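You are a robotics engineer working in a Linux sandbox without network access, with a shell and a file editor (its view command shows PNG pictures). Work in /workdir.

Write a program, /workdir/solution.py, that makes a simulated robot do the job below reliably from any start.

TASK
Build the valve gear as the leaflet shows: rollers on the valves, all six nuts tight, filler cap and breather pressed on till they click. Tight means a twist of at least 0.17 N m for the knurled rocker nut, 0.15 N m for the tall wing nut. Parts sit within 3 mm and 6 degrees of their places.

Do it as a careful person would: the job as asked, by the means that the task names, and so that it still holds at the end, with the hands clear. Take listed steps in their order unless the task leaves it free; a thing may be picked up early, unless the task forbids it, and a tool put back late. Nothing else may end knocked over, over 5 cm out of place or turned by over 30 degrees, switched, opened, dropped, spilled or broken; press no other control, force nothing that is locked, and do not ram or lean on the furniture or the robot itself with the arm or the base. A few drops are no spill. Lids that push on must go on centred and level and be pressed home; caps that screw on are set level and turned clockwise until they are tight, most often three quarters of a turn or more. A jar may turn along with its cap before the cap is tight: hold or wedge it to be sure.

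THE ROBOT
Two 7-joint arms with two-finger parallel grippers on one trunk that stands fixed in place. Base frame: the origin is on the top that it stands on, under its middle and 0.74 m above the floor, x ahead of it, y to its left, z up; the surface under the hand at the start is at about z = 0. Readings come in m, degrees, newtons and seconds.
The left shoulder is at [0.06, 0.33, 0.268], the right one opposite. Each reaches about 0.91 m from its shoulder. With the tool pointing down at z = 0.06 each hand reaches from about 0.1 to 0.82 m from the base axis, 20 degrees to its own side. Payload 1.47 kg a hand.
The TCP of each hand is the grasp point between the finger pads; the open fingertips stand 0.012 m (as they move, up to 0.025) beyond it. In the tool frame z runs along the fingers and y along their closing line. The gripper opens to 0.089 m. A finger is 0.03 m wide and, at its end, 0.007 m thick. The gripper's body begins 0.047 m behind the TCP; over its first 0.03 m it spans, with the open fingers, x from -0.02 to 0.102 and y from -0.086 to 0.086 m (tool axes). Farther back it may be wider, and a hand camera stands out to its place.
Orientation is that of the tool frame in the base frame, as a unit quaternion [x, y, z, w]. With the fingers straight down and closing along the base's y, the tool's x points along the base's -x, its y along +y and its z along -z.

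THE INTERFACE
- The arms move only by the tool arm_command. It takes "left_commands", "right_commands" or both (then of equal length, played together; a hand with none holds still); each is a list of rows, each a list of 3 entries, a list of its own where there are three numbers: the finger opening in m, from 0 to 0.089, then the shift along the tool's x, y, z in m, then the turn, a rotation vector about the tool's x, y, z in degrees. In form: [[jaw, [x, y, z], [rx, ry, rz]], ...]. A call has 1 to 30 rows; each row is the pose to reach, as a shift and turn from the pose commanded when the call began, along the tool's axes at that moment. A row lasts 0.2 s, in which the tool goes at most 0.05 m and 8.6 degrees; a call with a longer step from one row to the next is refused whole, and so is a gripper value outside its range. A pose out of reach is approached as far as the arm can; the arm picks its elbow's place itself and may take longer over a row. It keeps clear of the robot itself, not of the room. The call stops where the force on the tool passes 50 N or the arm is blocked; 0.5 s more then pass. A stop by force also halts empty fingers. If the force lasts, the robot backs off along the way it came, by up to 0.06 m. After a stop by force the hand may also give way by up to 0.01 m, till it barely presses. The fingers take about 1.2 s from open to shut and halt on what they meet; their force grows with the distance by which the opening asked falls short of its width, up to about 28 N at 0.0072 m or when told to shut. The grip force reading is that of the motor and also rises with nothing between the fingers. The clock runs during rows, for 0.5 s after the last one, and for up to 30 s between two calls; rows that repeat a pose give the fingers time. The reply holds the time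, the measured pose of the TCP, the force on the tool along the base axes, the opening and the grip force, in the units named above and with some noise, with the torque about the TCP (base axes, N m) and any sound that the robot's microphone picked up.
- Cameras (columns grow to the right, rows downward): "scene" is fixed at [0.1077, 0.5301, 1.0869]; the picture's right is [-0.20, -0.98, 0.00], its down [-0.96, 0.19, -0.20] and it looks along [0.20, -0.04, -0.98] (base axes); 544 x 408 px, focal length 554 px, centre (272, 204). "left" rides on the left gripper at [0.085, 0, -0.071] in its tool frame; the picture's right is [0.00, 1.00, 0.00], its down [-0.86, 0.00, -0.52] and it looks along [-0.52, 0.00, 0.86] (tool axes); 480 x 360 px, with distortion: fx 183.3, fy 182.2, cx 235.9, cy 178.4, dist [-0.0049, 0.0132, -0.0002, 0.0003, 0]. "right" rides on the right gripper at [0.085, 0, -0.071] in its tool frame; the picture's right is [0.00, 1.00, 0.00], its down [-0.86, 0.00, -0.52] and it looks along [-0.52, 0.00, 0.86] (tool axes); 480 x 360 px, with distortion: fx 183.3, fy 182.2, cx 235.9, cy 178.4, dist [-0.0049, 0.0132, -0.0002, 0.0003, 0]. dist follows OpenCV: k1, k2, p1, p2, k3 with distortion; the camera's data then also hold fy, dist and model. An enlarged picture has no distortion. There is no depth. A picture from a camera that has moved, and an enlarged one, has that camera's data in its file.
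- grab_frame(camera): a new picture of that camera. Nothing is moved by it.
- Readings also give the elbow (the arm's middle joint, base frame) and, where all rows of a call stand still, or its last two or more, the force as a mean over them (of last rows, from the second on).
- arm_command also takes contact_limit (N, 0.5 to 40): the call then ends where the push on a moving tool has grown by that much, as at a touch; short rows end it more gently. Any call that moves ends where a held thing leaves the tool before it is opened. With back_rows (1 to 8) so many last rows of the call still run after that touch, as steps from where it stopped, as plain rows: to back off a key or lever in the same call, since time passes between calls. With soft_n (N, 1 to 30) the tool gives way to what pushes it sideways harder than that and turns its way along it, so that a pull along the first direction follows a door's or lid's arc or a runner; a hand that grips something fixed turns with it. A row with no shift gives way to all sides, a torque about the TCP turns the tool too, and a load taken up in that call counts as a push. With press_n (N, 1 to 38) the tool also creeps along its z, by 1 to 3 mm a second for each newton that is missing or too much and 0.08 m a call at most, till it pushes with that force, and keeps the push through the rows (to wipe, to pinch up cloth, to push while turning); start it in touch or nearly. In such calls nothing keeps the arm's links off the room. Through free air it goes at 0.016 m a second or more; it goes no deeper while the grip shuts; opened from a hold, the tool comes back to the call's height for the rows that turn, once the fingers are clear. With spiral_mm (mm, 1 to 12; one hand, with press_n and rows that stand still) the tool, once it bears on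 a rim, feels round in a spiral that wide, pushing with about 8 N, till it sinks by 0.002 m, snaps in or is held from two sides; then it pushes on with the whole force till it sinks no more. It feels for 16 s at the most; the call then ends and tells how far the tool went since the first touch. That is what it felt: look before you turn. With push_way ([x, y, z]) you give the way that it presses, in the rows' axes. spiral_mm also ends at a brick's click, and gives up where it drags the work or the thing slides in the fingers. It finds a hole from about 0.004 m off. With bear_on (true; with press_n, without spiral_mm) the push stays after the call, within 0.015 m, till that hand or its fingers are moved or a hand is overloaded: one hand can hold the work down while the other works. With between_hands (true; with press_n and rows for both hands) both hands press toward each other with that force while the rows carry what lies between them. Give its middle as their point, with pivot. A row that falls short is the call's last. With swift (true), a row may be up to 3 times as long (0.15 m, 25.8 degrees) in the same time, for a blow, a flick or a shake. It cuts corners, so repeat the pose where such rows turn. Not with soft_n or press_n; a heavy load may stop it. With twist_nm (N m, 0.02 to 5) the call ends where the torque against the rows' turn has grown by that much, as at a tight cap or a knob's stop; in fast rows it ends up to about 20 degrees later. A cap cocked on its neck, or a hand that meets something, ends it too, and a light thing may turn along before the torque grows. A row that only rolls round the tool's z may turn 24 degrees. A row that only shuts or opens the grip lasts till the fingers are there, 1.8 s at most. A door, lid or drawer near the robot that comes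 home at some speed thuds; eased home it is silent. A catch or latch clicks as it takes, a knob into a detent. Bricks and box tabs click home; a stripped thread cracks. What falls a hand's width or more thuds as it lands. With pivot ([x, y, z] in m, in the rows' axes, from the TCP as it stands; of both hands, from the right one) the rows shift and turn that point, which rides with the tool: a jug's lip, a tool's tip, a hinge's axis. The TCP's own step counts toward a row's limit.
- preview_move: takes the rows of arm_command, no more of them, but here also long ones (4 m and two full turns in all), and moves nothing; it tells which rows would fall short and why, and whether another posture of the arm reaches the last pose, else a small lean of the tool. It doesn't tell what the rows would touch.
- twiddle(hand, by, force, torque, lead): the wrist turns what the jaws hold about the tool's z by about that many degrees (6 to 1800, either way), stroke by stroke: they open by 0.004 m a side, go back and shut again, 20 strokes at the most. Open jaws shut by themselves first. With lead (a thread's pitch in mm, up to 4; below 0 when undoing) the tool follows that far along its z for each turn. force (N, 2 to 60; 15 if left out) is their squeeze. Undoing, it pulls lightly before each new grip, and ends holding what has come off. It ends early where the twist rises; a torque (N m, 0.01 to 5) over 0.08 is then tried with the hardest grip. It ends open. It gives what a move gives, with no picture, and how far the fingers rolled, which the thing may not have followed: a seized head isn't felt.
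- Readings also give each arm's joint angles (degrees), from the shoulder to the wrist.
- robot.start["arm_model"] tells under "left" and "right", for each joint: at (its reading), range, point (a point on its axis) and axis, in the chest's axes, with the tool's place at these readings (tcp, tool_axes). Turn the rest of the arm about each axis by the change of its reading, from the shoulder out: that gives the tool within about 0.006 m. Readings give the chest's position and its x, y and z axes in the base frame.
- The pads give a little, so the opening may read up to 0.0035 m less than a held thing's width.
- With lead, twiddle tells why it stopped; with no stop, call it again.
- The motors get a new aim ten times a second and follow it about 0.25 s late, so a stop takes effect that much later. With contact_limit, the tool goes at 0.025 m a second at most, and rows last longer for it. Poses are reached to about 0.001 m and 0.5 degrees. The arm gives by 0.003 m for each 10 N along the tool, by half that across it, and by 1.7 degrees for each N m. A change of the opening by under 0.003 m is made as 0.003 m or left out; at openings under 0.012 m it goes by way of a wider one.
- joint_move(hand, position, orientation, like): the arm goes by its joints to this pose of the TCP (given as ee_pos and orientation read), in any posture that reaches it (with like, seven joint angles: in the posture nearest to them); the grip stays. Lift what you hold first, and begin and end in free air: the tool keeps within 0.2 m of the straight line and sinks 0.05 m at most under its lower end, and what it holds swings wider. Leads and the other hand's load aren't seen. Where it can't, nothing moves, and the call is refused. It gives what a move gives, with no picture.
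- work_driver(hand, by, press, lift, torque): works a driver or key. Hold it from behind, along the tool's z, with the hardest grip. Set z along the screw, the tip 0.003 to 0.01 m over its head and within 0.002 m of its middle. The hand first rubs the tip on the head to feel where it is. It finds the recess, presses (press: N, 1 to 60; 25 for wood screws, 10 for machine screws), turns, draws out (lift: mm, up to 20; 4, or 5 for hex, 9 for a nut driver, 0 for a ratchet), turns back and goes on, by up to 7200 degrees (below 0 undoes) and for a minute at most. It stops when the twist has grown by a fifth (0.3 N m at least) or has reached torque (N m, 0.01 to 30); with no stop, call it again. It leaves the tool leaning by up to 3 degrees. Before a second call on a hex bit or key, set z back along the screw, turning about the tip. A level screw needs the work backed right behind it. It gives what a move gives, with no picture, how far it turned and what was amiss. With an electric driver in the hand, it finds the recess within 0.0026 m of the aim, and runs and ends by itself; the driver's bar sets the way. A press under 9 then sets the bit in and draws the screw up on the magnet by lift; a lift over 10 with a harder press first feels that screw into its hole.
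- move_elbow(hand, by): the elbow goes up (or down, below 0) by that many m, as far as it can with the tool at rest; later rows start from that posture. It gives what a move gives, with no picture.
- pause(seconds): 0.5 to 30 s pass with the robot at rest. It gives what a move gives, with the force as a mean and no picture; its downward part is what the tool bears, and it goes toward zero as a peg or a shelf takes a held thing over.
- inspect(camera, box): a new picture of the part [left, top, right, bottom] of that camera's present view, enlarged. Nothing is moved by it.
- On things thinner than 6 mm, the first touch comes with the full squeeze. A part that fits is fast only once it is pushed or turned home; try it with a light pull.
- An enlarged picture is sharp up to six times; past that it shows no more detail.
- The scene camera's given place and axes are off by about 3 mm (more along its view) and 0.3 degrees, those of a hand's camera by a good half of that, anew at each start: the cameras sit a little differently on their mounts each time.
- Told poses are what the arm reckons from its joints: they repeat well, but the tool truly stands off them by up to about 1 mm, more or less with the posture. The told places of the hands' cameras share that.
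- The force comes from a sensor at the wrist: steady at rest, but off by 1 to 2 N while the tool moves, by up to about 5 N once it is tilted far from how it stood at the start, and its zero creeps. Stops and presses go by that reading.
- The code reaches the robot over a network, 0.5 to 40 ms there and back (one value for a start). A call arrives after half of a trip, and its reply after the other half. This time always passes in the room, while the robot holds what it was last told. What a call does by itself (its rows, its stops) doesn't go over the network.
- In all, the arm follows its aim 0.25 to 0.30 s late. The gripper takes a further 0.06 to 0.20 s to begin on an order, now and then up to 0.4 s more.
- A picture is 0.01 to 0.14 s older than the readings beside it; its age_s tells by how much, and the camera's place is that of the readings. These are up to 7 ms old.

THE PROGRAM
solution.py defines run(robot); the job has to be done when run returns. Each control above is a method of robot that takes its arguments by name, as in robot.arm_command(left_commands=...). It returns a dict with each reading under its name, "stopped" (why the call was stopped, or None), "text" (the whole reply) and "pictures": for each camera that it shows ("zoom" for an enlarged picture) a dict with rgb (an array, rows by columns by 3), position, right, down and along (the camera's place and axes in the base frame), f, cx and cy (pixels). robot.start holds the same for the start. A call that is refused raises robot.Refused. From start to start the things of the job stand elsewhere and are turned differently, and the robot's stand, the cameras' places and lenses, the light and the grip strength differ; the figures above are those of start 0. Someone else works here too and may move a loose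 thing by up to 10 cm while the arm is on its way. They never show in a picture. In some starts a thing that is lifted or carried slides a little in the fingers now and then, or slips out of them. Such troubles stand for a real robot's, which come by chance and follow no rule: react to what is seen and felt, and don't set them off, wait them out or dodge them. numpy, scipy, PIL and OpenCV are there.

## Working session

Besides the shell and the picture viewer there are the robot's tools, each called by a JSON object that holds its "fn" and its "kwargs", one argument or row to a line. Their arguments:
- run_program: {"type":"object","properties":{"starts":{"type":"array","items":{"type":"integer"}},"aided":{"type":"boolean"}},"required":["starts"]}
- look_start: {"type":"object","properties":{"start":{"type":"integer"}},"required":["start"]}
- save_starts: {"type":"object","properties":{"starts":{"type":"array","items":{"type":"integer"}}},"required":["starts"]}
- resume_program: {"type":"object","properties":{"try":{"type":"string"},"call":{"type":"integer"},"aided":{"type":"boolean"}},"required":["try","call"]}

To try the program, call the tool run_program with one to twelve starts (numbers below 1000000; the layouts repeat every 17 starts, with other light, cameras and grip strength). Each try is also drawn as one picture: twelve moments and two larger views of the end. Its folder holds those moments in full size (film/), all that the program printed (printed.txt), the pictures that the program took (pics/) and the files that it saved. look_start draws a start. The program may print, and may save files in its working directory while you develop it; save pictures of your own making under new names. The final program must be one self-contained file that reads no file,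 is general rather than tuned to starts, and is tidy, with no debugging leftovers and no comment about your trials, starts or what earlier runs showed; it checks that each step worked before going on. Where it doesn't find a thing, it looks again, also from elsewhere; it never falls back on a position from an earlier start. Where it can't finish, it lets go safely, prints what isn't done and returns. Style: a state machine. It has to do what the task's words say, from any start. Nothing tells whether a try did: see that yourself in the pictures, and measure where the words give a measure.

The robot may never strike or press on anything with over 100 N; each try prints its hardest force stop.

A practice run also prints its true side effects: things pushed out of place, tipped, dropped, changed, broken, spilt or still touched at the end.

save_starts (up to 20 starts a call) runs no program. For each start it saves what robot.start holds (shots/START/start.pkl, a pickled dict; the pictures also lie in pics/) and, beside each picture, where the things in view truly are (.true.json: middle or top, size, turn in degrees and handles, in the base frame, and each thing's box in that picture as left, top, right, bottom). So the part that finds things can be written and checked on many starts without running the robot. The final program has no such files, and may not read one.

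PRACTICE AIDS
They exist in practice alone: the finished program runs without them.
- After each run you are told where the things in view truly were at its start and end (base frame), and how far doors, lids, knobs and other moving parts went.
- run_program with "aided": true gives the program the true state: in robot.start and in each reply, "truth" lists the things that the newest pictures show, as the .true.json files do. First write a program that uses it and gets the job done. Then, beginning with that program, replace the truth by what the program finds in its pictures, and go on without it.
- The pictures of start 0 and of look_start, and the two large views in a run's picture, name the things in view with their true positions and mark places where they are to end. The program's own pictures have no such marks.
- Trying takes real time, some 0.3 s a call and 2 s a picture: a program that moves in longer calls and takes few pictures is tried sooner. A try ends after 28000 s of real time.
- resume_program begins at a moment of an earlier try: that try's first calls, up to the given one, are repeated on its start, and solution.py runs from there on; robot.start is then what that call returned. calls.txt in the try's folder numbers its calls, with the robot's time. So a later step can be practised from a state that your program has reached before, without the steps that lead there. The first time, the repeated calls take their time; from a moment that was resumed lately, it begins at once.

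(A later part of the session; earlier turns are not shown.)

```bash
cd /workdir; cat dev/src/50_arm.py dev/src/55_moves.py
```

```text
# ---------------------------------------------------------------- the arm's postures

class Trouble(Exception):
    """A step did not work; the state machine decides what to do about it."""


TOOL_SPHERES = np.array([(0, 0, 5, 25), (0, 30, -25, 25), (0, -30, -25, 25), (5, 30, -70, 35), (5, -30, -70, 35),
                         (-35, 0, -105, 30), (85, 0, -75, 25), (0, 0, -130, 45), (0, 0, -190, 42),
                         (0, 0, -250, 45)]) * MM
FOOT_GUARD = np.array([(x, side * y, z, distance) for side in (-1, 1) for x, y, z, distance in (
    (0, 30, -40, 101), (0, 60, -80, 90), (85, 0, -80, 86), (-40, 0, -80, 85), (0, 60, 0, 69), (40, 60, 0, 51),
    (-40, 60, 0, 48))]) * MM  # points of the tool frame, and how far the arm keeps them from its own foot's axis


def effort(posture, others):
    """What it takes to go from a posture to each of the others; flipping the wrist over takes more."""
    return np.linalg.norm(others - posture, axis=1) / 500 + (others[:, 5] * posture[5] < 0) * (1.0 if posture[5] > 0 else 0.2)


class Chain:
    """One arm's joints. Postures are rows of seven angles."""

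    def __init__(self, start, side):
        model = start["arm_model"][side]
        chest = pose(start["chest position"], np.array(start["chest axes"]).T)
        self.at, (self.low, self.high) = np.array(model["at"]), np.array(model["range"]).T
        self.points, self.axes = carry(chest, model["point"]), unit(np.array(model["axis"]) @ chest[:3, :3].T)
        self.tool = chest @ pose(model["tcp"], Rotation.from_matrix(np.array(model["tool_axes"]).T).as_matrix())
        self.foot = self.points[0] * (1, 1, 0)

    def frames(self, q):
        """The tool's poses, and a point on each joint's axis and that axis."""
        T, points, axes = np.tile(np.eye(4), (len(q), 1, 1)), [], []
        for point, axis, turned in zip(self.points, self.axes, np.radians(q - self.at).T):
            points.append(T[:, :3, :3] @ point + T[:, :3, 3])
            axes.append(T[:, :3, :3] @ axis)
            K = np.cross(np.eye(3), axis)
            step = np.tile(np.eye(4), (len(q), 1, 1))
            step[:, :3, :3] += np.multiply.outer(np.sin(turned), K) + np.multiply.outer(1 - np.cos(turned), K @ K)
            step[:, :3, 3] = point - step[:, :3, :3] @ point
            T = T @ step
        return T @ self.tool, np.stack(points, 1), np.stack(axes, 1)

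    def solve(self, targets, seeds, rounds=30):
        """Postures that reach the targets, found from the seeds by least steps, and which of them do."""
        q = np.clip(seeds, self.low + 1, self.high - 1)
        targets, error = np.broadcast_to(targets, (len(q), 4, 4)), np.ones((len(q), 6))
        for _ in range(rounds):
            i = np.nonzero(np.abs(error).max(1) > 1e-4)[0]
            if not len(i):
                break
            T, points, axes = self.frames(q[i])
            turned = Rotation.from_matrix(targets[i, :3, :3] @ T[:, :3, :3].transpose(0, 2, 1)).as_rotvec()
            error[i] = np.hstack([targets[i, :3, 3] - T[:, :3, 3], 0.25 * turned])
            J = np.concatenate([np.cross(axes, T[:, None, :3, 3] - points), 0.25 * axes], 2)
            for _ in range(2):
                square = J.transpose(0, 2, 1) @ J + 2e-5 * np.eye(6)
                step = np.degrees(J @ np.linalg.solve(square, error[i, :, None]))[..., 0]
                at_end = ((q[i] >= self.high - 1) & (step > 0)) | ((q[i] <= self.low + 1) & (step < 0))
                J = J * ~at_end[..., None]
            step *= np.minimum(1, 25 / (np.abs(step).max(1, keepdims=True) + 1e-9))
            q[i] = np.clip(q[i] + step, self.low + 1, self.high - 1)
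        return q, np.abs(error).max(1) < 5e-4

    def seeds(self, target):
        """Postures to start from: the elbow swung to either side, the wrist plain or flipped."""
        dx, dy, _ = carry(target, (0, 0, -0.25)) - self.foot
        way, heading = self.axes[0, 2], np.degrees(np.arctan2(dy, dx))
        q = np.array([(way * heading + swing, -25, -swing, 130, roll, bend, 0) for swing in (0, -35, 35, -70, 70)
                      for roll, bend in ((0, 70), (-160, -65), (160, -65))], float)
        T, _, axes = self.frames(q)
        own_x, own_z = T[:, :3, 0], axes[:, 6]
        q[:, 6] = np.degrees(np.arctan2(np.cross(own_x, target[:3, 0])[:, None] @ own_z[..., None],
                                        (own_x @ target[:3, 0])[:, None, None]))[:, 0, 0]
        return q

    def off_foot(self, tools):
        """For each tool pose, how much farther the hand is from the arm's own foot than it has to be."""
        points = carry_all(tools, FOOT_GUARD[:, :3]) - self.foot
        points[..., 2] = np.maximum(0, points[..., 2] - 0.25)
        return (np.linalg.norm(points, axis=2) - FOOT_GUARD[:, 3]).min(1)

    def room(self, q):
        """The least gap between the hand or forearm and the arm's own foot, upper arm, the post and the bench."""
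        T, points, _ = self.frames(q)
        shoulder, elbow, wrist = points[:, 1], points[:, 3], points[:, 5]
        forearm = 0.7 * wrist + 0.3 * elbow
        balls = np.concatenate([carry_all(T, TOOL_SPHERES[:, :3]), wrist[:, None], forearm[:, None]], 1)
        radii = np.append(TOOL_SPHERES[:, 3], (0.055, 0.05))
        gaps = [(balls[..., 2] - radii)[:, -4:].min(1), self.off_foot(T)]
        foot, post = np.tile(self.foot, (len(q), 1)), np.zeros((len(q), 3))
        for a, b, radius, upto in ((foot, shoulder, 0.052, None), (shoulder, shoulder, 0.08, None),
                                   (shoulder, elbow, 0.06, -1), (post, post + 0.5 * Z, 0.06, None)):
            line, v = (b - a)[:, None], balls - a[:, None]
            t = np.clip((v * line).sum(2) / ((line ** 2).sum(2) + 1e-9), 0, 1)
            gaps.append((np.linalg.norm(v - t[..., None] * line, axis=2) - radii - radius)[:, :upto].min(1))
        return np.min(gaps, 0)

    def strain(self, q):
        """How awkward each posture is: 0 is easy, above 3 is barely usable."""
        slack = np.minimum(q - self.low, self.high - q)
        return (np.maximum(0, 1 - slack / 18) ** 2 @ (3, 1.5, 1.5, 1.5, 1.5, 1.5, 4.5)
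                + np.maximum(0, 1 - self.room(q) / 0.035) ** 2 * 2
                + np.maximum(0, 1 - np.abs(q[:, 5]) / 20) + np.maximum(0, 1 - q[:, 3] / 45) ** 2 * 3
                + (q[:, 2] / 120) ** 2 + 0.5 * (q[:, 5] < 0))

    def postures(self, paths, near):
        """For each path (a few tool poses), the posture at its first pose from which all are easiest, and its strain."""
        paths = np.array(paths)
        seeds = np.array([np.vstack([self.seeds(path[0]), near]) for path in paths])
        count, q, first, strain = seeds.shape[1], seeds.reshape(-1, 7), None, 0
        for targets in paths.transpose(1, 0, 2, 3):
            q, reached = self.solve(np.repeat(targets, count, 0), q)
            first = q if first is None else first
            strain = np.maximum(strain, np.where(reached, self.strain(q), np.inf))
        best = (strain + effort(near, first)).reshape(-1, count).argmin(1) + count * np.arange(len(paths))
        return first[best], strain[best]

    def ways(self, first, last):
        """Yields ways from posture to posture that keep off the robot: straight, or with the arm more stretched.
        A way is a list of legs; to flip over, the wrist first rolls and then bends."""
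        least = min(0.01, *self.room(np.array([first, last]))) - 0.005
        wave, ends = np.sin(np.linspace(0, np.pi, 25))[:, None], [first, last]
        if first[5] * last[5] < 0:
            ends.insert(1, np.where(np.arange(7) == 5, 30, min(ends, key=lambda q: q[5])))
        for shoulder, elbow in ((0, 0), (-15, -20), (10, -25), (-25, -45), (20, -50)):
            legs = [np.linspace(a, b, 25) + wave * (0, shoulder, 0, elbow, 0, 0, 0) * (a[5] * b[5] > 0)
                    for a, b in zip(ends, ends[1:])]
            way = np.vstack(legs)
            if ((way > self.low) & (way < self.high)).all() and self.room(way).min() > least:
                yield legs


# ---------------------------------------------------------------- moving and looking

def between(start, end, fraction):
    turned = spin(fraction * spin_of(end @ inverse(start)))
    return pose(start[:3, 3] + fraction * (end[:3, 3] - start[:3, 3]), turned @ start[:3, :3])


def line(start, end, step=0.04, degrees=7.5):
    """Tool poses from start to end, a row apart, with a gentle start and stop."""
    count = int(np.ceil(max(span(end[:3, 3], start[:3, 3]) / step, span(spin_of(end @ inverse(start))) / degrees, 1)))
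    return [between(start, end, f) for f in (np.append(np.arange(count) + 0.5, count) / count if count > 1 else [1.0])]


def raised(T, height):
    return shift(z=max(0.0, height - T[2, 3])) @ T


def swung(a, b):
    """The least rotation that takes direction a to direction b."""
    axis = np.cross(a, b)
    return pose(axes=spin(unit(axis if span(axis) > 1e-9 else np.cross(a, (0.3, 0.5, 0.8))) * angle(a, b)))


def stops_on(poses, at):
    """Where to stop next on a way through poses, the best first: as far on as the way is fairly straight."""
    gone = np.cumsum([0] + [span(a[:3, 3], b[:3, 3]) for a, b in zip(poses, poses[1:])])
    return sorted(range(len(poses) - 1, at, -2), key=lambda i: abs(gone[i] - gone[at] - 0.3))


class Arm:
    """One arm with its gripper and camera."""

    def __init__(self, robot, side, bench):
        self.robot, self.side, self.bench = robot, side, bench
        self.chain, self.mount = Chain(robot.start, side), pose()
        self.lens = robot.start["pictures"][side]
        self.load = self.hold = self.held_width = None  # the part in the fingers, its pose in the tool frame, its width
        self.sounds = ""
        self.read(robot.start)
        self.aim, self.opening = self.T, min(self.width, WIDEST)  # what was last commanded

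    def read(self, reply):
        side = self.side
        self.T = pose(reply[side + "_ee_pos"], Rotation.from_quat(reply[side + "_orientation"]).as_matrix())
        self.q = np.array(reply[side + "_joint angles"])
        self.width, self.force = reply[side + "_width"], np.array(reply[side + "_wrist_force"])
        self.reply, self.torque = reply, np.array(reply[side + "_torque"])
        self.sounds += str(reply.get("heard") or "")
        if self.load:
            self.load.T = self.T @ self.hold

    def call(self, control, aim=None, **arguments):
        """Calls a control that moves the arm, and keeps track of the commanded pose, which rows start from."""
        try:
            self.read(getattr(self.robot, control)(**arguments))
        except self.robot.Refused as refusal:
            raise Trouble(f"{control} was refused: {refusal}") from refusal
        followed = aim is not None and not self.reply["stopped"] and self.off(aim) < 0.003
        self.aim = between(aim, self.T, 0.25) if followed else self.T
        return self.reply

    def rows(self, rows, **options):
        """Plays rows of (opening, shift, turn) given in the tool's present axes."""
        opening, step, turned = rows[-1]
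        commands = [[float(jaw), [float(v) for v in a], [float(v) for v in b]] for jaw, a, b in rows]
        self.call("arm_command", self.aim @ pose(step, spin(turned)), **{self.side + "_commands": commands}, **options)
        self.opening = opening
        trace(self, rows, options)  #DBG
        return self.reply

    def follow(self, poses, opening=None, **options):
        opening = self.opening if opening is None else opening
        while True:
            count = 1
            while count < min(30, len(poses)) and span(spin_of(inverse(self.aim) @ poses[count])) < 165:
                count += 1
            steps, poses = [inverse(self.aim) @ T for T in poses[:count]], poses[count:]
            reply = self.rows([(opening, step[:3, 3], spin_of(step)) for step in steps], **options)
            if reply["stopped"] or not poses:
                return reply

    def off(self, T):
        """How far the tool is from T, a degree counting as 2 mm."""
        return max(span(self.T[:3, 3], T[:3, 3]), 2 * MM * span(spin_of(inverse(self.T) @ T)))

    def arrive(self, T):
        if self.reply["stopped"] or self.off(T) > 0.02:
            raise Trouble(f"the arm fell short by {self.off(T):.3f} m: {self.reply['stopped']}")

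    def go(self, T, opening=None, step=0.04):
        self.follow(line(self.aim, T, step) + [T], opening)
        self.arrive(T)

    def feel(self, T, limit, step=0.002):
        """Goes slowly towards T and tells whether a touch stopped it."""
        return bool(self.follow(line(self.aim, T, step, 2) + [T], contact_limit=limit)["stopped"])

    def reaches(self, T, opening):
        """Whether the robot itself finds a posture for T that keeps clear of its own body."""
        step = inverse(self.aim) @ T
        text = self.robot.preview_move(**{self.side + "_commands": [[opening, step[:3, 3].tolist(), spin_of(step).tolist()]]})["text"]
        if "short by" in text: say('  preview', show(T), text[:400].replace('\n', ' | '))  #DBG
        return "short by" not in text or ("another posture" in text and "no clear" not in text)

    def jaw(self, opening):
        return self.rows([(opening, (0, 0, 0), (0, 0, 0))] * 2)

    def push(self, force, turns=(0,) * 5, **options):
        """Presses straight down, standing still or turning about the vertical."""
        down = -self.T[2, :3]
        return self.rows([(self.opening, (0, 0, 0), a * down) for a in turns], press_n=force, push_way=down.tolist(),
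                         **options)

    def body(self, opening=None):
        """The gripper and its load in the tool frame."""
        solids = gripper(round(max(self.width, opening or 0) / MM))
        return solids + self.load.shape.solids.at(self.hold) if self.load else solids

    def is_clear(self, poses, body, obstacles):
        """Whether the hand keeps off all things on this way; over its two ends it may pass closer."""
        ends = [(T[:2, 3], min(obstacles.gap(body.at(T)) - MM, 0.005)) for T in (poses[0], poses[-1])]
        return all(obstacles.gap(body.at(T)) >= min([0.015] + [gap + 0.15 * span(T[:2, 3], at) for at, gap in ends])
                   for T in poses[1:-1])

    def strain_along(self, poses):
        """The worst strain on the way if the joints follow these poses by least steps, and the last posture."""
        way = [self.q]
        for T in poses:
            q, reached = self.chain.solve(T, way[-1][None], 6)
            if not reached[0]:
                return np.inf, self.q
            way.append(q[0])
        return self.chain.strain(np.array(way[1:])).max(), way[-1]

    def travel(self, T, then=(), opening=None):
        """Goes through free air to T, in a posture from which the poses in then can be reached as well."""
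        body, obstacles = self.body(opening), self.bench.obstacles(self.load)
        strain = self.chain.postures([[T, *then]], self.q)[1][0]
        if strain > HARD:
            raise Trouble("no posture reaches there")
        allowed, start = max(strain, self.chain.strain(self.q[None])[0]) + 0.5, self.aim
        for height in (0, 0.1, 0.16, 0.22):
            corners = [start, raised(start, height), raised(T, height), T]
            legs = [(a, b) for a, b in zip(corners, corners[1:]) if not np.allclose(a, b)]
            way = [start] + [step for a, b in legs for step in line(a, b)]
            if len(way) < 26 and self.is_clear([start] + [s for a, b in legs for s in line(a, b, 0.015)], body, obstacles):
                worst, q = self.strain_along(way + [s for a, b in zip((T, *then), then) for s in line(a, b)])
                if worst <= allowed and self.chain.strain(q[None])[0] <= strain + 0.5:
                    if self.follow(way[1:] + [T], opening)["stopped"] or self.off(T) < 0.02:
                        return self.arrive(T)
                    break
        self.swing(T, then, opening, body, obstacles)

    def swing(self, T, then, opening, body, obstacles):
        """Travels by the joints, well above the work, where straight moves would wind the arm up."""
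        ways = []
        for height, back in itertools.product((0.2, 0.27, 0.36), (0.0, 0.06)):
            begin, end = (raised(P @ shift(z=-back * (P[2, 3] < height)), height) for P in (self.aim, T))
            rise, first = self.strain_along(line(self.aim, begin))
            (last,), (strain,) = self.chain.postures([[end, T, *then]], first)
            if max(rise, strain) == np.inf:
                continue
            for legs in self.chain.ways(first, last):
                poses = list(self.chain.frames(np.vstack(legs))[0])
                if self.is_clear(line(self.aim, begin) + poses + line(end, T), body, obstacles):
                    ways.append((max(rise, strain) + 0.2 * len(ways), begin, legs))
                    break
            if ways and ways[-1][0] < 1.5:
                break
        if not ways:
            raise Trouble("no clear way leads there")
        _, begin, legs = min(ways, key=lambda way: way[0])
        say('  swing', show(self.T), np.round(self.q), '->', show(T), np.round(legs[-1][-1]), len(legs))  #DBG
        if self.off(begin) > 0.01:
            self.follow(line(self.aim, begin))
        for joints in legs:
            self.follow_joints(joints)
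        self.go(T, opening)

    def follow_joints(self, joints):
        """Goes through a row of postures, with stops that keep the tool to their way; by rows where that is refused."""
        poses, at = self.chain.frames(joints)[0], 0
        while at < len(joints) - 1:
            stop = next((i for i in stops_on(poses, at)[:5] if self.joint_move(poses[i], joints[i])), None)
            if stop is None:
                stop = min(at + 3, len(joints) - 1)
                self.go(poses[stop])
            at = stop

    def joint_move(self, T, posture):
        """Goes by the joints to T; false if the robot refuses."""
        try:
            self.call("joint_move", hand=self.side, position=T[:3, 3].tolist(), like=posture.tolist(),
                      orientation=Rotation.from_matrix(T[:3, :3]).as_quat().tolist())
        except Trouble as trouble:
            open('trace.txt', 'a').write(f'refused {np.round(posture)} {show(T)} {trouble}\n')  #DBG
            return False
        trace(self, [], f'joint_move {np.round(posture)}')  #DBG
        self.arrive(T)
        return True

    def picture(self, points=None, margin=0.0):
        """A picture from where the camera is, enlarged to hold the points with a margin round them."""
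        if points is None:
            reply = self.robot.grab_frame(camera=self.side)
        else:
            whole = Picture(self.lens, self.T, self.width, self.mount)
            whole.T = self.T @ CAMERA
            pixels = np.clip(whole.project(points), 0, whole.size)
            half = (pixels.max(0) - pixels.min(0)) / 2 + margin * whole.scale(np.mean(points, 0))
            half = np.array([4, 3]) * int(np.clip(np.ceil(max(half / (4, 3))), 10, whole.size[1] // 6))
            middle = np.clip(np.round((pixels.max(0) + pixels.min(0)) / 2), half, whole.size - half)
            box = [int(v) for v in (*(middle - half), *(middle + half))]
            reply = self.robot.inspect(camera=self.side, box=box)
        data = reply["pictures"][self.side if points is None else "zoom"]
        picture = Picture(data, self.T, self.width, self.mount)
        note_picture(self, picture, reply)  #DBG
        return picture

    def look(self, points, distance, margin, unlike=(), yaw=None, opening=None, at=None):
        """Takes the camera to where it sees the points from above, but unlike earlier pictures, and takes one."""
        middle, solids = points.mean(0), self.bench.solids(at)
        sights = [-Z] + [spin(Z * a) @ spin(Y * lean) @ -Z for lean in (18, 36) for a in range(0, 360, 45)]
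        views = []
        for sight in sights:
            eye = middle - distance * sight
            cost = abs(angle(sight, -Z) - 18 * isinstance(at, Part)) / 50 + 4 * solids.hide(points, eye).mean() + sum(
                2.5 * max(0.0, 1 - angle(sight, middle - p.eye) / 33) for p in unlike)
            for heading in (yaw_of(self.T) if yaw is None else yaw) + np.arange(0, 360, 45):
                R = swung(-Z, sight) @ tool_down(heading, 12)
                T = pose(eye - carry(R, CAMERA[:3, 3])) @ R
                turned = span(spin_of(T @ inverse(self.T))) if yaw is None else 2 * abs(wrap(heading - yaw))
                views.append((cost + turned / 200 + angle(T[:3, 2], -Z) / 100, T))
        views = sorted(views, key=lambda view: view[0])[:70]
        postures, strains = self.chain.postures([[T] for _, T in views], self.q)
        body, obstacles, tries = self.body(opening), self.bench.obstacles(self.load), 0
        for i in np.argsort([cost for cost, _ in views] + 0.7 * strains + effort(self.q, postures)):
            if strains[i] < 2.5 and tries < 4 and obstacles.gap(body.at(views[i][1])) > 0.018:
                try:
                    self.travel(views[i][1], opening=opening)
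                    return self.picture(points, margin)
                except Trouble as trouble:
                    say('view failed', trouble)  #DBG
                    tries += 1
        raise Trouble("the camera cannot be brought there")


HARD = 4.0
```

```bash
cd /workdir; cat dev/src/45_bench.py dev/src/47_search.py
```

```text
# ---------------------------------------------------------------- what is known to be on the bench

@dataclass(eq=False)
class Part:
    kind: Kind
    T: np.ndarray
    clarity: float = 1.5  # how plainly it last showed
    measured: bool = False
    fitted: bool = False
    setbacks: int = 0
    moves: int = 0  # how often it was laid down on the way to its seat
    failed_grasps: list = field(default_factory=list)

    @property
    def shape(self):
        return self.kind.shape

    @property
    def centre(self):
        return carry(self.T, self.shape.centre)

    @property
    def is_sure(self):
        return self.clarity > 1


class Bench:
    """The station's pose, the parts found so far and the robot's own fixed pieces."""

    def __init__(self, feet):
        self.feet, self.station, self.parts = feet, None, []
        self.mirages = []  # places at which a close look showed nothing
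        base = [drum(0, 0, 126, (0, 12), "steel"), drum(0, 0, 96, (12, 300), "steel"),
                block((-108, -40), (-30, 30), (0, 45), "steel")]
        self.robot = Shape([drum(0, 0, 90, (0, 110), "steel")]
                           + [moved(pose(foot), solid) for foot in feet for solid in base], step=6)

    def bodies(self, *but):
        """The shapes and poses of all things but some parts or fixed shapes."""
        fixed = [(shape, self.station) for shape in (HEAD, HOLDER, TRAY, RACK, LEAFLET)
                 if self.station is not None and shape not in but]
        return [(self.robot, pose())] + fixed + [(p.shape, p.T) for p in self.parts if p not in but]

    def solids(self, *but):
        return sum((shape.solids.at(T) for shape, T in self.bodies(*but)), Solids.of([]))

    def loose(self, kind=None):
        return [part for part in self.parts if not part.fitted and kind in (None, part.kind)]

    def neighbours(self, part, within):
        """The loose parts that come so near to a part, the nearest first."""
        solids = part.shape.solids.at(part.T)
        gaps = {other: solids.distance(carry(other.T, other.shape.cloud[::5])).min() for other in self.loose()}
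        return sorted((other for other in gaps if other is not part and gaps[other] < within), key=gaps.get)

    def unsure(self):
        return [part for part in self.parts if not part.is_sure]

    def surplus(self, kind):
        return sum(part.kind is kind and part.is_sure for part in self.parts) - len(kind.seats)

    def missing(self):
        return [kind for kind in LEAFLET_ORDER if self.surplus(kind) < 0]

    def note(self, part):
        """Takes a part into the list, in place of less plain guesses at the same thing; tells whether it did."""
        rivals = [other for other in self.loose() if span(other.centre[:2], part.centre[:2]) < (
            0.012 if other.is_sure and part.is_sure else 0.025)]
        if (part.clarity < 0.6 or any(other.is_sure or other.clarity > part.clarity for other in rivals)
                or not part.is_sure and any(span(place[:2], part.centre[:2]) < 0.02 for place in self.mirages)):
            return False
        self.parts = [other for other in self.parts if other not in rivals] + [part]
        return True

    def covers(self, points):
        """Which points lie on this station's share of the bench."""
        x, y, _ = carry(inverse(self.station), points).T
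        return ((x > -0.33) & (x < np.where(y < 0.22, 0.245, 0.32)) & (y > -0.33) & (y < 0.4)
                & (self.robot.solids.distance(points) > 0.004))

    def floor(self, point):
        """The height of the bench, or of the plate on it, under a point."""
        plates = Solids.of([HEAD.list[0], HEAD.list[2], HOLDER.list[0], *TRAY.list[:5], *RACK.list[:3]]).at(self.station)
        under = (np.abs(plates.local(point[None]))[:, 0, :2] < plates.half[:, :2]).all(1)
        return max((plates.frames[:, 2, 3] + plates.half[:, 2])[under], default=0.0)

    def levelled(self, shape, T):
        """The pose nearest to T in which the shape lies squarely on the floor under it."""
        up = max(np.vstack([T[:3, :3].T, -T[:3, :3].T]), key=lambda axis: axis[2])
        T = centred(shape, swung(up, Z) @ pose(axes=T[:3, :3]), carry(T, shape.centre))
        return shift(z=self.floor(carry(T, shape.centre)) - carry(T, shape.cloud)[:, 2].min()) @ T

    def resting(self, shape, turned, picture, pixel):
        """The pose of a shape, turned so, whose centre a pixel shows if it lies on the floor."""
        height = carry(turned, shape.centre)[2] - carry(turned, shape.cloud)[:, 2].min()
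        floor = self.floor(picture.on_level(pixel, height + 0.01))
        return centred(shape, turned, picture.on_level(pixel, height + floor * (floor < 0.03)))

    def obstacles(self, *but):
        return Obstacles([carry(T, shape.cloud) for shape, T in self.bodies(*but)])


class Obstacles:
    """Points on the surfaces of things, to measure gaps against."""

    def __init__(self, clouds):
        self.clouds = [(cloud, cloud.min(0), cloud.max(0)) for cloud in clouds]

    def gap(self, solids, most=0.02):
        """The gap between the solids and the nearest thing, the bench top included, up to most."""
        extent = (np.abs(solids.frames[:, :3, :3]) * solids.half[:, None]).sum(2)
        low, high = solids.frames[:, :3, 3] - extent, solids.frames[:, :3, 3] + extent
        gap = min(most, low[:, 2].min())
        for cloud, cloud_low, cloud_high in self.clouds:
            close = ((low - most < cloud_high) & (high + most > cloud_low)).all(1)
            if close.any():
                inside = ((cloud > low[close].min(0) - most) & (cloud < high[close].max(0) + most)).all(1)
                if inside.any():
                    gap = min(gap, solids[close].distances(cloud[inside]).min())
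        return gap


class Relief:
    """The bench as seen from above: the height of the highest thing on each square millimetre."""
    CORNER = np.array([-0.4, -0.7, 0])

    def __init__(self, solids):
        self.heights, self.grown = np.zeros((1800, 1300), np.float32), {}
        for hull in sorted(solids.hulls(), key=lambda hull: hull[:, 2].max()):
            pixels = np.round((hull - self.CORNER)[:, :2] / MM).astype(np.int32)
            cv2.fillConvexPoly(self.heights, cv2.convexHull(pixels), float(hull[:, 2].max()))

    def rise(self, tools, points, leeway):
        """How far each tool pose has to rise for its points to be above all things, grown by leeway (mm)."""
        if leeway not in self.grown:
            disc = cv2.getStructuringElement(cv2.MORPH_ELLIPSE, (2 * abs(leeway) + 1,) * 2)
            self.grown[leeway] = (cv2.dilate if leeway > 0 else cv2.erode)(self.heights, disc)
        rows, rises = (pose(-self.CORNER) @ tools).astype(np.float32), [np.zeros(0)]
        for i in range(0, len(rows), 200):
            x, y, z = (rows[i:i + 200, k] @ points for k in range(3))
            rises.append((cv2.remap(self.grown[leeway], x / MM, y / MM, cv2.INTER_NEAREST) - z).max(1))
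        return np.concatenate(rises)


# ---------------------------------------------------------------- finding things in pictures

def sweep(picture, patches, places):
    """The likeliest poses, over some places and all headings, of patches: points that should be bright in an image."""
    guesses = []
    for yaw in range(-180, 180, 10):
        scores = 0
        for points, image in patches:
            pixels = picture.project(places[:, None] + carry(turn(Z, yaw), points))
            scores = scores + (sample(image, pixels) * picture.inside(pixels)).mean(1) / len(patches)
        guesses.append((scores.max(), pose(places[scores.argmax()]) @ turn(Z, yaw)))
    return sorted(guesses, key=lambda guess: -guess[0])


def find_station(picture):
    """The station's pose in a wide picture, or None: first by its light and dark plates, then by their edges."""
    pattern = np.array([(x, y, 1) for x in (-0.8, 0, 0.8) for y in (-0.8, -0.3, 0.3, 0.8)])
    patches = [(carry(plate.T, pattern * plate.half), picture.tints[plate.colour])
               for plate in (HEAD.list[2], HOLDER.list[0], TRAY.list[0])]
    beside = [(x, y, 0) for x in (-0.09, 0.09) for y in np.arange(-0.3, 0.31, 0.1)]
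    guesses = sweep(picture, patches + [(beside, picture.tints["green"])], box_of_shifts((240, 560, 0), 10) + (0.36, 0.2, 0))
    shifts, found = box_of_shifts((24, 24, 0), 3), []
    for _, guess in guesses[:3]:
        for T in (guess @ turn(Z, d) for d in (-4, -2, 0, 2, 4)):
            scores = merits([picture], STATION, T, shifts, 3, None)
            found.append((scores.max(), pose(shifts[scores.argmax()]) @ T))
    fit = Fit.of([picture], STATION, max(found, key=lambda f: f[0])[1], stiffness((5, 5, 1, 0.2, 0.2, 2)), None,
                 tolerances=(3, 2, 1.5, 1.5))
    say('station', fit)  #DBG
    return fit.T if fit.edges > 0.3 and fit.tint > 0.6 else None


def centred(shape, turned, centre):
    return pose(centre - turned[:3, :3] @ shape.centre, turned[:3, :3])


def headings(kind, rest):
    """A way of lying, in steps round the vertical."""
    if kind.is_round and abs(rest[2, 2]) > 0.5:
        return [rest]
    step = min(15.0, np.degrees(5 * MM / kind.shape.reach))
    return [turn(Z, yaw) @ rest for yaw in np.arange(0, 180 if len(kind.twins) > 1 else 360, step)]


def about_centre(shape, T, vector):
    return nudge(T, np.append(np.zeros(3), np.radians(vector)), carry(T, shape.centre))


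def best_shifts(pictures, shape, poses, shifts, blur, others, count):
    """The best few of the poses, each moved by the shift that suits it."""
    found = []
    for T in poses:
        scores = merits(pictures, shape, T, shifts, blur, others)
        found.append((scores.max(), pose(shifts[scores.argmax()]) @ T))
    return [T for _, T in sorted(found, key=lambda f: -f[0])[:count]]


@dataclass
class Fit:
    """A pose of a shape, with how much it explains and the shares of its edges and colour that are there."""
    T: np.ndarray
    merit: float
    edges: float
    tint: float

    @staticmethod
    def at(pictures, shape, T, others):
        edges, length, tint, area = np.sum([(*edges_found(p, shape, T, others), scores[0], area) for p in pictures
                                            for scores, area in [tint_scores(p, shape, T, STAY, others)]], 0)
        return Fit(T, merit(edges, length, tint, area), edges / max(length, 0.04), tint / max(area, 5e-5))

    @staticmethod
    def of(pictures, shape, T, belief, others, **options):
        return Fit.at(pictures, shape, refine(pictures, shape, T, belief, others, **options), others)

    def clarity(self, kind):
        """How plainly a part of this kind shows: above 1 it is there."""
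        return min(self.edges / kind.plain, self.tint / 0.45)

    def __repr__(self): return f'<{show(self.T)} m{self.merit:.0f} e{self.edges:.2f} t{self.tint:.2f}>'  #DBG


def best_of(fits):
    return max(fits, key=lambda fit: fit.merit)


def rough_fit(picture, kind, pixel, reach, bench, others):
    """The best pose of a part that lies flat about where a pixel of one picture points."""
    step, shape, poses = max(2.0, reach / 7), kind.shape, []
    for rest in kind.rests:
        lying = [bench.resting(shape, turned, picture, pixel) for turned in headings(kind, rest)]
        poses += best_shifts([picture], shape, lying, box_of_shifts((reach, reach, 0), step), 0.7 * step, others, 2)
    belief = stiffness((4, 4, 1 + 0.05 * shape.reach / MM, 3, 3, 8))
    return best_of(Fit.of([picture], shape, T, belief, others, tolerances=(2, 1.5, 1, 0.8)) for T in poses)


def full_fit(pictures, kind, centre, bench, others):
    """The best pose of a part near a point, whichever way it lies or leans, from pictures of several sides."""
    shape, fits = kind.shape, []
    for rest in kind.rests:
        poses = [centred(shape, turned, centre) for turned in headings(kind, rest)]
        poses = best_shifts(pictures, shape, poses, box_of_shifts((7.5, 7.5, 7.5), 2.5), 1.7, others, 3)
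        if kind is ROCKERS:
            poses = [poses[0], about_centre(shape, poses[0], 180 * Z)]
        for T in poses:
            leaning = [about_centre(shape, T, spin(Z * way) @ X * lean) for lean in kind.leans for way in range(0, 360, 45)]
            fits += [Fit.of(pictures, shape, start, stiffness((5, 5, 5, 12, 12, 12)), others, tolerances=(2, 1.4, 1, 0.7))
                     for start in [T] + best_shifts(pictures, shape, leaning, box_of_shifts((3, 3, 3), 1.5), 1, others, 2)]
    return polished(pictures, shape, [fit.T for fit in sorted(fits, key=lambda fit: -fit.merit)[:3]], bench, others)


def polished(pictures, shape, poses, bench, others):
    """The best close fit from some poses; lying squarely on the floor is preferred where it explains as much."""
    free = best_of(Fit.of(pictures, shape, T, stiffness((5, 5, 5, 12, 12, 12)), others,
                          tolerances=(1, 0.7, 0.5, 0.5, 0.4)) for T in poses)
    flat = Fit.of(pictures, shape, bench.levelled(shape, free.T), stiffness((2, 2, 0.5, 0.3, 0.3, 3)), others,
                  tolerances=(1, 0.6, 0.4, 0.4))
    return flat if flat.merit > 0.94 * free.merit else free


def silhouette(picture, solids, grown=0.0):
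    """The polygons that some solids cover in a picture."""
    for points in solids.hulls(grown):
        points = points[(points - picture.eye) @ picture.T[:3, 2] > 0.01]
        yield cv2.convexHull(np.clip(picture.project(points), -9000, 9000).astype(np.int32)) if len(points) else None


def unexplained(picture, bench):
    """The pixels that show neither the bench top nor anything known on it."""
    odd = 1 - picture.tints["green"]
    for shape in (RACK, TRAY, HOLDER):
        for solid, polygon in zip(shape.list, silhouette(picture, shape.solids.at(bench.station))):
            if polygon is not None:
                inside = cv2.fillConvexPoly(np.zeros(odd.shape, np.uint8), polygon, 1) > 0
                own = picture.tints["steel" if solid.colour == "cream" else solid.colour]
                odd[inside] = np.minimum(1 - picture.tints["green"], 1 - own)[inside]
    known = sum((part.shape.solids.at(part.T) for part in bench.parts if part.is_sure),
                bench.robot.solids + (LEAFLET.solids + HEAD.solids).at(bench.station) + picture.hand)
    odd = (odd > 0.5).astype(np.uint8)
    for polygon in silhouette(picture, known, 2.5 * MM):
        if polygon is not None:
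            cv2.fillConvexPoly(odd, polygon, 0)
    return odd


def blobs(picture, mask, thinnest):
    """The middle pixel and the diagonal (mm) of each blob in a mask that is no thinner than so many millimetres."""
    size = 2 * int(thinnest * MM * picture.f[0] / picture.eye[2] / 2) + 1
    mask = cv2.morphologyEx(mask, cv2.MORPH_OPEN, cv2.getStructuringElement(cv2.MORPH_ELLIPSE, (size, size)))
    for contour in cv2.findContours(mask, cv2.RETR_EXTERNAL, cv2.CHAIN_APPROX_SIMPLE)[0]:
        middle, sides, _ = cv2.minAreaRect(contour)
        if picture.inside(contour[:, 0], 1).all():
            yield np.array(middle), span(sides) / picture.scale(picture.on_level(middle, 0.01)) / MM


def rings_on_plates(picture, bench):
    """Pixels at which a nut's outline shows on or beside the dark plates, where its colour does not stand out."""
    shifts, others = box_of_shifts((24, 24, 0), 1.5), bench.solids(*bench.unsure())
    for x, y in itertools.product(np.arange(-0.06, 0.22, 0.045), np.arange(-0.3, 0.32, 0.045)):
        centre = carry(bench.station, (x, y, 0))
        T = pose(centre + min(bench.floor(centre), 0.022) * Z)
        if picture.inside(picture.project(T[:3, 3]), -20):
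            scores, length = edge_scores(picture, NUT, T, shifts, 1.0 * MM, None)
            top = carry(T, (0, 0, 0.015)) + shifts[scores.argmax()]
            if length > 0.04 and scores.max() > 0.4 * length and not others.hide(top[None], picture.eye)[0]:
                yield picture.project(top - 0.0075 * Z)


def sightings(picture, bench, kinds):
    """Yields what a picture shows besides known things: a pixel, a length (mm) and the kinds that it may be."""
    odd, small = unexplained(picture, bench), [kind for kind in kinds if kind.is_small]
    places = carry(bench.station, box_of_shifts((330, 400, 0), 10))
    places = places[bench.covers(places) & picture.inside(picture.project(places))]
    for kind in (kind for kind in kinds if not kind.is_small):
        points, normals, colours, _ = kind.shape.skin
        points = points[(normals[:, 2] > 0.9) & (colours == kind.tint)]
        image = cv2.blur(odd * picture.tints[kind.tint], (5, 5))
        if len(places) and image.sum() > 100:
            score, T = sweep(picture, [(points[::len(points) // 50] + 0.005 * Z, image)], places)[0]
            if score > 0.4:
                yield picture.project(carry(T, kind.shape.centre)), 2 * kind.shape.reach / MM + 16, [kind]
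    for pixel, length in blobs(picture, odd, 5):
        if 16 < length < 140:
            yield pixel, length, [kind for kind in small if length > kind.shape.reach / MM]
    if NUTS in kinds:
        for pixel in rings_on_plates(picture, bench):
            yield pixel, 2 * NUT.reach / MM, [NUTS]


def grounded(picture, shape, fit, bench, others):
    """The fit moved along the line of sight till the shape rests on the floor: one picture tells little of distance."""
    T = bench.resting(shape, fit.T, picture, picture.project(carry(fit.T, shape.centre)))
    if -2 * MM < fit.T[2, 3] - T[2, 3] < 6 * MM:
        return fit
    return Fit.of([picture], shape, T, stiffness((4, 4, 1.5, 5, 5, 8)), others, tolerances=(1.2, 0.8, 0.6))


def recognised(pictures, kinds, point, length, bench, others):
    """The part, of one of these kinds, that explains best a thing of some length (mm) at a point."""
    pixel, fits = pictures[0].project(point), {}
    for kind in kinds:
        reach = 6 + min(20.0, abs(length / 2 - kind.shape.reach / MM))
        fits[kind] = rough_fit(pictures[0], kind, pixel, reach, bench, others)
    ranked = sorted(kinds, key=lambda kind: -fits[kind].merit)
    if len(pictures) > 1 or ranked[0].is_small and fits[ranked[0]].clarity(ranked[0]) < 1.3:
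        fits = {kind: full_fit(pictures, kind, carry(fits[kind].T, kind.shape.centre), bench, others)
                for kind in ranked[:1 + 2 * len(pictures)] if fits[kind].tint > 0.25 or kind is ranked[0]}
    if len(pictures) == 1:
        fits = {kind: grounded(pictures[0], kind.shape, fit, bench, others) for kind, fit in fits.items()}
    kind = max(fits, key=lambda kind: fits[kind].merit)
    say('   recognised', [p.name for p in pictures], round(length), kind.name, fits[kind], *(f'{k.name[-5:]}:{f.merit:.0f}' for k, f in fits.items()))  #DBG
    return Part(kind, tidied(kind, fits[kind].T), fits[kind].clarity(kind))
```

```bash
cd /workdir; cat dev/src/10_math.py dev/src/30_tables.py
```

```text
"""Builds the valve gear shown on the leaflet.

The hand camera finds every part by fitting its known shape to the edges in the pictures.
A state machine takes the parts in the leaflet's order through: find, pick, fit, fasten, check.
Lengths are in metres and angles in degrees, except in the tables of shapes (millimetres).
"""
import os; os.environ['OPENBLAS_NUM_THREADS'] = '1'  #DBG
import itertools
from collections import Counter
from dataclasses import dataclass, field
from enum import Enum, auto
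from functools import cached_property, lru_cache

import cv2
import numpy as np
from scipy.spatial.transform import Rotation

cv2.setNumThreads(1)
MM = 0.001
X, Y, Z = np.eye(3)


# ---------------------------------------------------------------- poses (4 x 4 matrices)

def pose(place=(0, 0, 0), axes=None):
    T = np.eye(4)
    T[:3, 3] = place
    if axes is not None:
        T[:3, :3] = axes
    return T


def spin(vector):
    """The rotation matrix of a rotation vector in degrees."""
    return Rotation.from_rotvec(vector, degrees=True).as_matrix()


def spin_of(axes):
    return Rotation.from_matrix(axes[:3, :3]).as_rotvec(degrees=True)


def turn(axis, degrees):
    return pose(axes=spin(axis * degrees))


def shift(x=0.0, y=0.0, z=0.0):
    return pose((x, y, z))


def inverse(T):
    return pose(-T[:3, :3].T @ T[:3, 3], T[:3, :3].T)


def carry(T, points):
    return np.asarray(points) @ T[:3, :3].T + T[:3, 3]


def carry_all(poses, points):
    return points @ poses[:, :3, :3].transpose(0, 2, 1) + poses[:, None, :3, 3]


def columns(points):
    """Points as columns of x, y, z and 1."""
    return np.insert(points, 3, 1, axis=1).T.astype(np.float32)


def nudge(T, step, about):
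    """T after a shift step[:3] and a turn step[3:] (radians) about a point."""
    R = Rotation.from_rotvec(step[3:]).as_matrix()
    return pose(about + step[:3] - R @ about, R) @ T


def unit(v):
    return v / np.maximum(np.linalg.norm(v, axis=-1, keepdims=True), 1e-12)


def span(a, b=0.0):
    return float(np.linalg.norm(np.subtract(a, b)))


def wrap(degrees):
    return (degrees + 180) % 360 - 180


def yaw_of(T):
    return float(np.degrees(np.arctan2(T[1, 0], T[0, 0])))


def angle(a, b):
    return float(np.degrees(np.arccos(np.clip(unit(a) @ unit(b), -1, 1))))


def tilt_of(T):
    return angle(T[:3, 2], Z)


def tool_down(yaw, pitch=0.0):
    """The tool pointing down with its camera towards yaw; a positive pitch lifts the camera's side."""
    return turn(Z, yaw) @ turn(Y, -pitch) @ turn(X, 180)


# ---------------------------------------------------------------- the things of the job (millimetres)
# A part's frame has its origin in the middle of its underside and z up as it is fitted.
# The station's frame is the head's: on the bench under its middle, the pushrods towards +x.

VALVES = (-60, -20, 20, 60)
END_STUDS = (-96, 96)
NUT_PITCH, WING_PITCH = 1.25 * MM, 1.0 * MM

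ROD = Shape([drum(0, 0, 7.8, (0, 69), "steel")])
GUIDE = Shape([slab(0, 0, 16, 58, (0, 10), "cream", 4.2)],
              [(0, y, z, 9, side) for y in (-20, 20) for z, side in ((0, -1), (10, 1))])
ROCKER = Shape([block((-21, 30.5), (-7.5, 7.5), (6.2, 16), "gold", 2.5),
                *(block((-9.5, 9.5), (s * 7.5, s * 10.2), (0, 16), "gold") for s in (-1, 1)),
                *(block((-29.5, -21), (s * 4.5, s * 7.5), (6.8, 15.3), "gold") for s in (-1, 1)),
                moved(shift(-25 * MM, 0, 11 * MM) @ turn(X, 90), drum(0, 0, 10, (-4.3, 4.3), "steel")),
                drum(25, 0, 8.2, (16, 19), "black")],
               [(0, 0, 16, 8.6, 1), (0, 0, 6.2, 8.6, -1)])
NUT = Shape([drum(0, 0, 22, (4, 14.8), "black"), drum(0, 0, 13.5, (0, 4), "black")],
            [(0, 0, 14.8, 9.3, 1), (0, 0, 0, 9, -1)], 1.2)
GASKET = Shape([*(block((s * 38.8, s * 47), (-76, 76), (0, 4), "cork") for s in (-1, 1)),
                *(block((-47, 47), (s * 76, s * 106), (0, 4), "cork") for s in (-1, 1))],
               [(0, y, z, 7, side) for y in END_STUDS for z, side in ((0, -1), (4, 1))], 2.5)
COVER = Shape([*(block((-47, 47), (s * 76.3, s * 106), (0, 4.4), "red") for s in (-1, 1)),
               *(block((s * 39.5, s * 47), (-76.3, 76.3), (0, 4.4), "red") for s in (-1, 1)),
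               slab(0, 0, 84, 158, (5, 62), "clear"),
               *(block((s * 38, s * 43), (-79.8, 79.8), (59, 61.3), "red") for s in (-1, 1)),
               *(block((-38, 38), (s * 74.5, s * 79.8), (59, 61.3), "red") for s in (-1, 1)),
               drum(0, 0, 27.6, (63, 84.3), "red"),
               drum(0, -52, 19.7, (62, 64), "red"), drum(0, -52, 11.6, (64, 74.2), "red")],
              [(0, y, 4.4, 7, 1) for y in END_STUDS] + [(0, 0, 84.3, 20, 1)], 2.5)
WING_NUT = Shape([drum(0, 0, 14, (0, 22.5), "steel"), drum(0, 0, 9.8, (22.5, 65), "steel"),
                  slab(0, 0, 37.5, 7.7, (65, 77), "steel", 2.5)])
CAP = Shape([drum(0, 0, 37.4, (0, 15.5), "yellow")], [(0, 0, 0, 28, -1)])
BREATHER = Shape([drum(0, 0, 18.2, (0, 12), "black"), drum(0, 0, 27, (12, 28.4), "blue"),
                  drum(0, 0, 28.4, (28.4, 30.4), "steel"), drum(0, 0, 23.8, (32, 32.5), "steel")])

HEAD = Shape([slab(0, 0, 125, 233, (0, 5.5), "dark", 6), slab(0, 0, 96, 214, (5.5, 42.5), "dark", 8),
              slab(0, 0, 96, 214, (42.5, 50), "cream", 8),
              *(slab(0, y, 14.7, 14.7, (50, 83.8), "steel") for y in VALVES),
              *(drum(0, y, 8, (83.8, 106), "steel") for y in VALVES),
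              *(drum(-25, y, 19.3, (50, 77), "blue") for y in VALVES),
              *(drum(-25, y, 21, (77, 79), "black") for y in VALVES),
              *(drum(-25, y, 6.5, (79, 83.2), "steel") for y in VALVES),
              *(drum(0, y, 5.6, (50, 74.3), "steel") for y in END_STUDS)],
             [(25, y, 50, 8.4, 1) for y in VALVES], 2.5)
HOLDER = Shape([slab(0, -222, 124, 156, (0, 22), "dark", 4)], step=3)
TRAY = Shape([slab(5.5, 221.7, 139, 155.5, (0, 4), "dark", 4),
              *(slab(37.2, 222 + y, 53.7, 14.2, (4, 13.7), "cream") for y in VALVES),
              *(drum(37.2, 222 + y, 6.2, (13.7, 21), "steel") for y in VALVES),
              *(drum(-34, 222 + y, 6.2, (4, 11), "steel") for y in VALVES)], step=2.5)
RACK = Shape([slab(160.2, 185, 107.5, 223.5, (0, 4), "dark", 4),
              *(slab(160.2, 186 + y, 104.5, 10.5, (4, 11.5), "cream") for y in (-86, 86)),
              *(drum(160.2, 186 + y, 5.2, (4, 18), "steel") for y in END_STUDS)], step=2.5)
STATION = Shape(HEAD.list + HOLDER.list + TRAY.list, step=4)
LEAFLET = Shape([moved(shift(0.245, 0, 0) @ turn(Y, 25), block((0, 6), (-210, 210), heights, "cream"))
                 for heights in ((0, 30), (30, 60), (60, 110), (110, 190), (190, 310))], step=10)


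@dataclass(eq=False)
class Grip:
    """Where the pads can pinch a part (mm): the middle of the closing line, the width there, the turns that take y
    to that line, and how far the fingertips may reach past it. A grip that costs 1 only serves to move the part."""
    middle: tuple
    width: float
    ways: list
    depth: float
    cost: float = 0.0


@dataclass(eq=False)
class Kind:
    """A kind of part and how it is fitted."""
    name: str
    shape: Shape
    tint: str
    seats: list  # where such parts are fitted, in the station's frame
    entry: float  # how high above its seat it meets the rim of its hole or the tip of its stud
    grips: list
    rests: list  # the ways it can lie
    leans: tuple  # by how many degrees it may lean on something
    twins: tuple = ()  # turns that leave it as it was
    is_round: bool = False
    homes: list = field(default_factory=list)  # where such parts stand ready, if they have a stand
    slant: float = 0.0  # how far the tool may lean from the part's axis while fitting it
    fall: float = 0.0  # how far above its seat the fingers have to let go
    leeway: int = 0  # the gap (mm) that the open fingers keep from other things at the seat
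    plain: float = 0.5  # the share of its edges that show when it is there
    fastening: str = ""
    torque: float = 0.0

    @property
    def is_small(self):
        return self.shape.reach < 0.05


def places(x, ys, z):
    return [shift(x * MM, y * MM, z * MM) for y in ys]


UPRIGHT, ON_SIDE, OTHER_SIDE, OVERTURNED = (turn(X, a) for a in (0, 90, -90, 180))
HALF_TURN = turn(Z, 180)
ANY_WAY, EITHER_WAY = [UPRIGHT, ON_SIDE, OVERTURNED], (HALF_TURN, OVERTURNED, HALF_TURN @ OVERTURNED)
ALL_ROUND = [turn(Z, a) for a in range(0, 360, 15)]
ACROSS_X, ACROSS_Y, ACROSS_Z = ALL_ROUND[6::12], ALL_ROUND[::12], [ON_SIDE, OTHER_SIDE]

RODS = Kind("pushrod", ROD, "steel", places(25, VALVES, 14.5), 0.0355,
            [Grip((0, 0, z), 7.8, ALL_ROUND, 7) for z in (62, 7)], [ON_SIDE], (10,), (OVERTURNED,), True,
            homes=places(36, (-281, -241, -201, -161), 4.5), slant=57, plain=0.35)
GUIDES = Kind("pushrod guide", GUIDE, "cream", places(25, (-40, 40), 50), 0.034,
              [Grip((0, 0, 5), 58, ACROSS_Y, 3), Grip((0, 0, 5), 16, ACROSS_X, 3, 0.5),
               Grip((0, 0, 5), 10, ACROSS_Z, 6, 1)], [UPRIGHT, turn(Y, 90)], (18,), EITHER_WAY, slant=23)
ROCKERS = Kind("rocker", ROCKER, "gold", places(0, VALVES, 77.8), 0.0232,
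               [Grip((0, 0, 10), 20.4, ACROSS_Y, 6), Grip((0.5, 0, 11), 60, ACROSS_X, 7, 1),
                Grip((0, 0, 11), 15, ACROSS_Y, 7, 1), Grip((0, 0, 8), 16, ACROSS_Z, 7, 1)],
               ANY_WAY + [OTHER_SIDE], (18,), slant=34)
NUTS = Kind("knurled nut", NUT, "black", places(0, VALVES, 94), 0.013,
            [Grip((0, 0, 9.5), 22, ALL_ROUND, 3.5), Grip((0, 0, 7.4), 14.8, ACROSS_Z, 7, 1)],
            ANY_WAY, (20, 40), is_round=True, fastening="twiddle", torque=0.17)
GASKETS = Kind("gasket", GASKET, "cork", places(0, [0], 50), 0.025,
               [Grip((x, 0, 2), 8.2, ACROSS_X, 3) for x in (-42.9, 42.9)], [UPRIGHT], (5,), EITHER_WAY,
               slant=5, fall=0.013, leeway=-2)
COVERS = Kind("cover", COVER, "red", places(0, [0], 54), 0.021,
              [Grip((0, 0, 76), 27.6, ALL_ROUND, 8)], [UPRIGHT], (5,), slant=12, plain=0.4)
WING_NUTS = Kind("wing nut", WING_NUT, "steel", places(0, END_STUDS, 58.4), 0.0166,
                 [Grip((0, 0, 73), 7.7, ACROSS_Y, 7), Grip((0, 0, 40), 9.8, ALL_ROUND, 7, 1),
                  Grip((0, 0, 14), 14, ALL_ROUND, 7, 1)], [ON_SIDE], (10,), (HALF_TURN,),
                 homes=places(-36, (-276, -166), 22), plain=0.35, fastening="strokes", torque=0.15)
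BREATHERS = Kind("breather", BREATHER, "cream", places(0, [-52], 118.4), 0.011,
                 [Grip((0, 0, 23), 27, ALL_ROUND, 8), Grip((0, 0, 16.25), 32.5, ACROSS_Z, 7, 1)],
                 ANY_WAY, (15, 30), is_round=True, fastening="press")
CAPS = Kind("filler cap", CAP, "yellow", places(0, [0], 129.4), 0.01,
            [Grip((0, 0, 8.5), 37.4, ALL_ROUND, 5), Grip((0, 0, 7.75), 15.5, ACROSS_Z, 9, 1)],
            ANY_WAY, (15,), is_round=True, fastening="press")
LEAFLET_ORDER = (RODS, GUIDES, ROCKERS, NUTS, GASKETS, COVERS, WING_NUTS, BREATHERS, CAPS)


# ---------------------------------------------------------------- the gripper (tool frame)

CAMERA = pose((0.085, 0, -0.071), spin(Y * -31.2) @ spin(Z * 90))
WIDEST = 0.089


def fingertip(opening):
    """How far the fingertips stand beyond the TCP."""
    return np.sqrt(0.055 ** 2 - (opening / 2 - 0.009) ** 2) - 0.03


def strut(a, b, width, thickness):
    """A link of the gripper between two points (y, z)."""
    (ya, za), (yb, zb) = a, b
    lean = np.degrees(np.arctan2(ya - yb, zb - za))
    return moved(shift(0, ya * MM, za * MM) @ turn(X, lean),
                 slab(0, 0, width, thickness, (-4, span(a, b) + 4), "black"))


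@lru_cache(maxsize=None)
def gripper(opening_mm, shut_to_mm=None):
    """The gripper's solids; with shut_to_mm, all that its fingers sweep while they shut that far."""
    half, inner = opening_mm / 2, (opening_mm if shut_to_mm is None else shut_to_mm) / 2
    tip = fingertip(2 * inner * MM) / MM
    solids = [block((-24, 35), (-54, 54), (-150, -46), "steel"), block((-58, -24), (-35, 35), (-150, -78), "black"),
              drum(0, 0, 90, (-290, -150), "steel"), block((66, 103), (-20, 20), (-112, -54), "clear"),
              block((35, 70), (-20, 20), (-150, -95), "clear")]
    for s in (-1, 1):
        solids += [block((-15, 15), (s * inner, s * (half + 7)), (tip - 38, tip), "black"),
                   block((-8, 8), (s * (half + 7), s * (half + 13.5)), (tip - 45, tip - 10), "black"),
                   strut((s * (half + 8), tip - 44), (s * (half + 44), tip - 68), 22, 16),
                   strut((s * (half + 8), tip - 44), (s * 20, -68), 26, 12)]
    return Solids.of(solids)


@lru_cache(maxsize=None)
def gripper_points(opening_mm, shut_to_mm):
    """Points (as columns) all over the gripper as it shuts, closest together on the fingers."""
    solids, points = gripper(opening_mm, shut_to_mm), []
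    for frame, half in zip(solids.frames, solids.half):
        behind = max(0.0, -frame[2, 3] - 0.01)
        half = half + min(0.1 * behind, 2 * MM)
        ranges = [np.linspace(-h, h, 2 + int(2 * h / (4 * MM + 0.05 * behind))) for h in half]
        grid = np.stack(np.meshgrid(*ranges), -1).reshape(-1, 3)
        points.append(carry(frame, grid[(np.abs(grid) == half).any(1)]))
    points = np.vstack(points)
    return columns(points[solids.distance(points) < 8 * MM])
```

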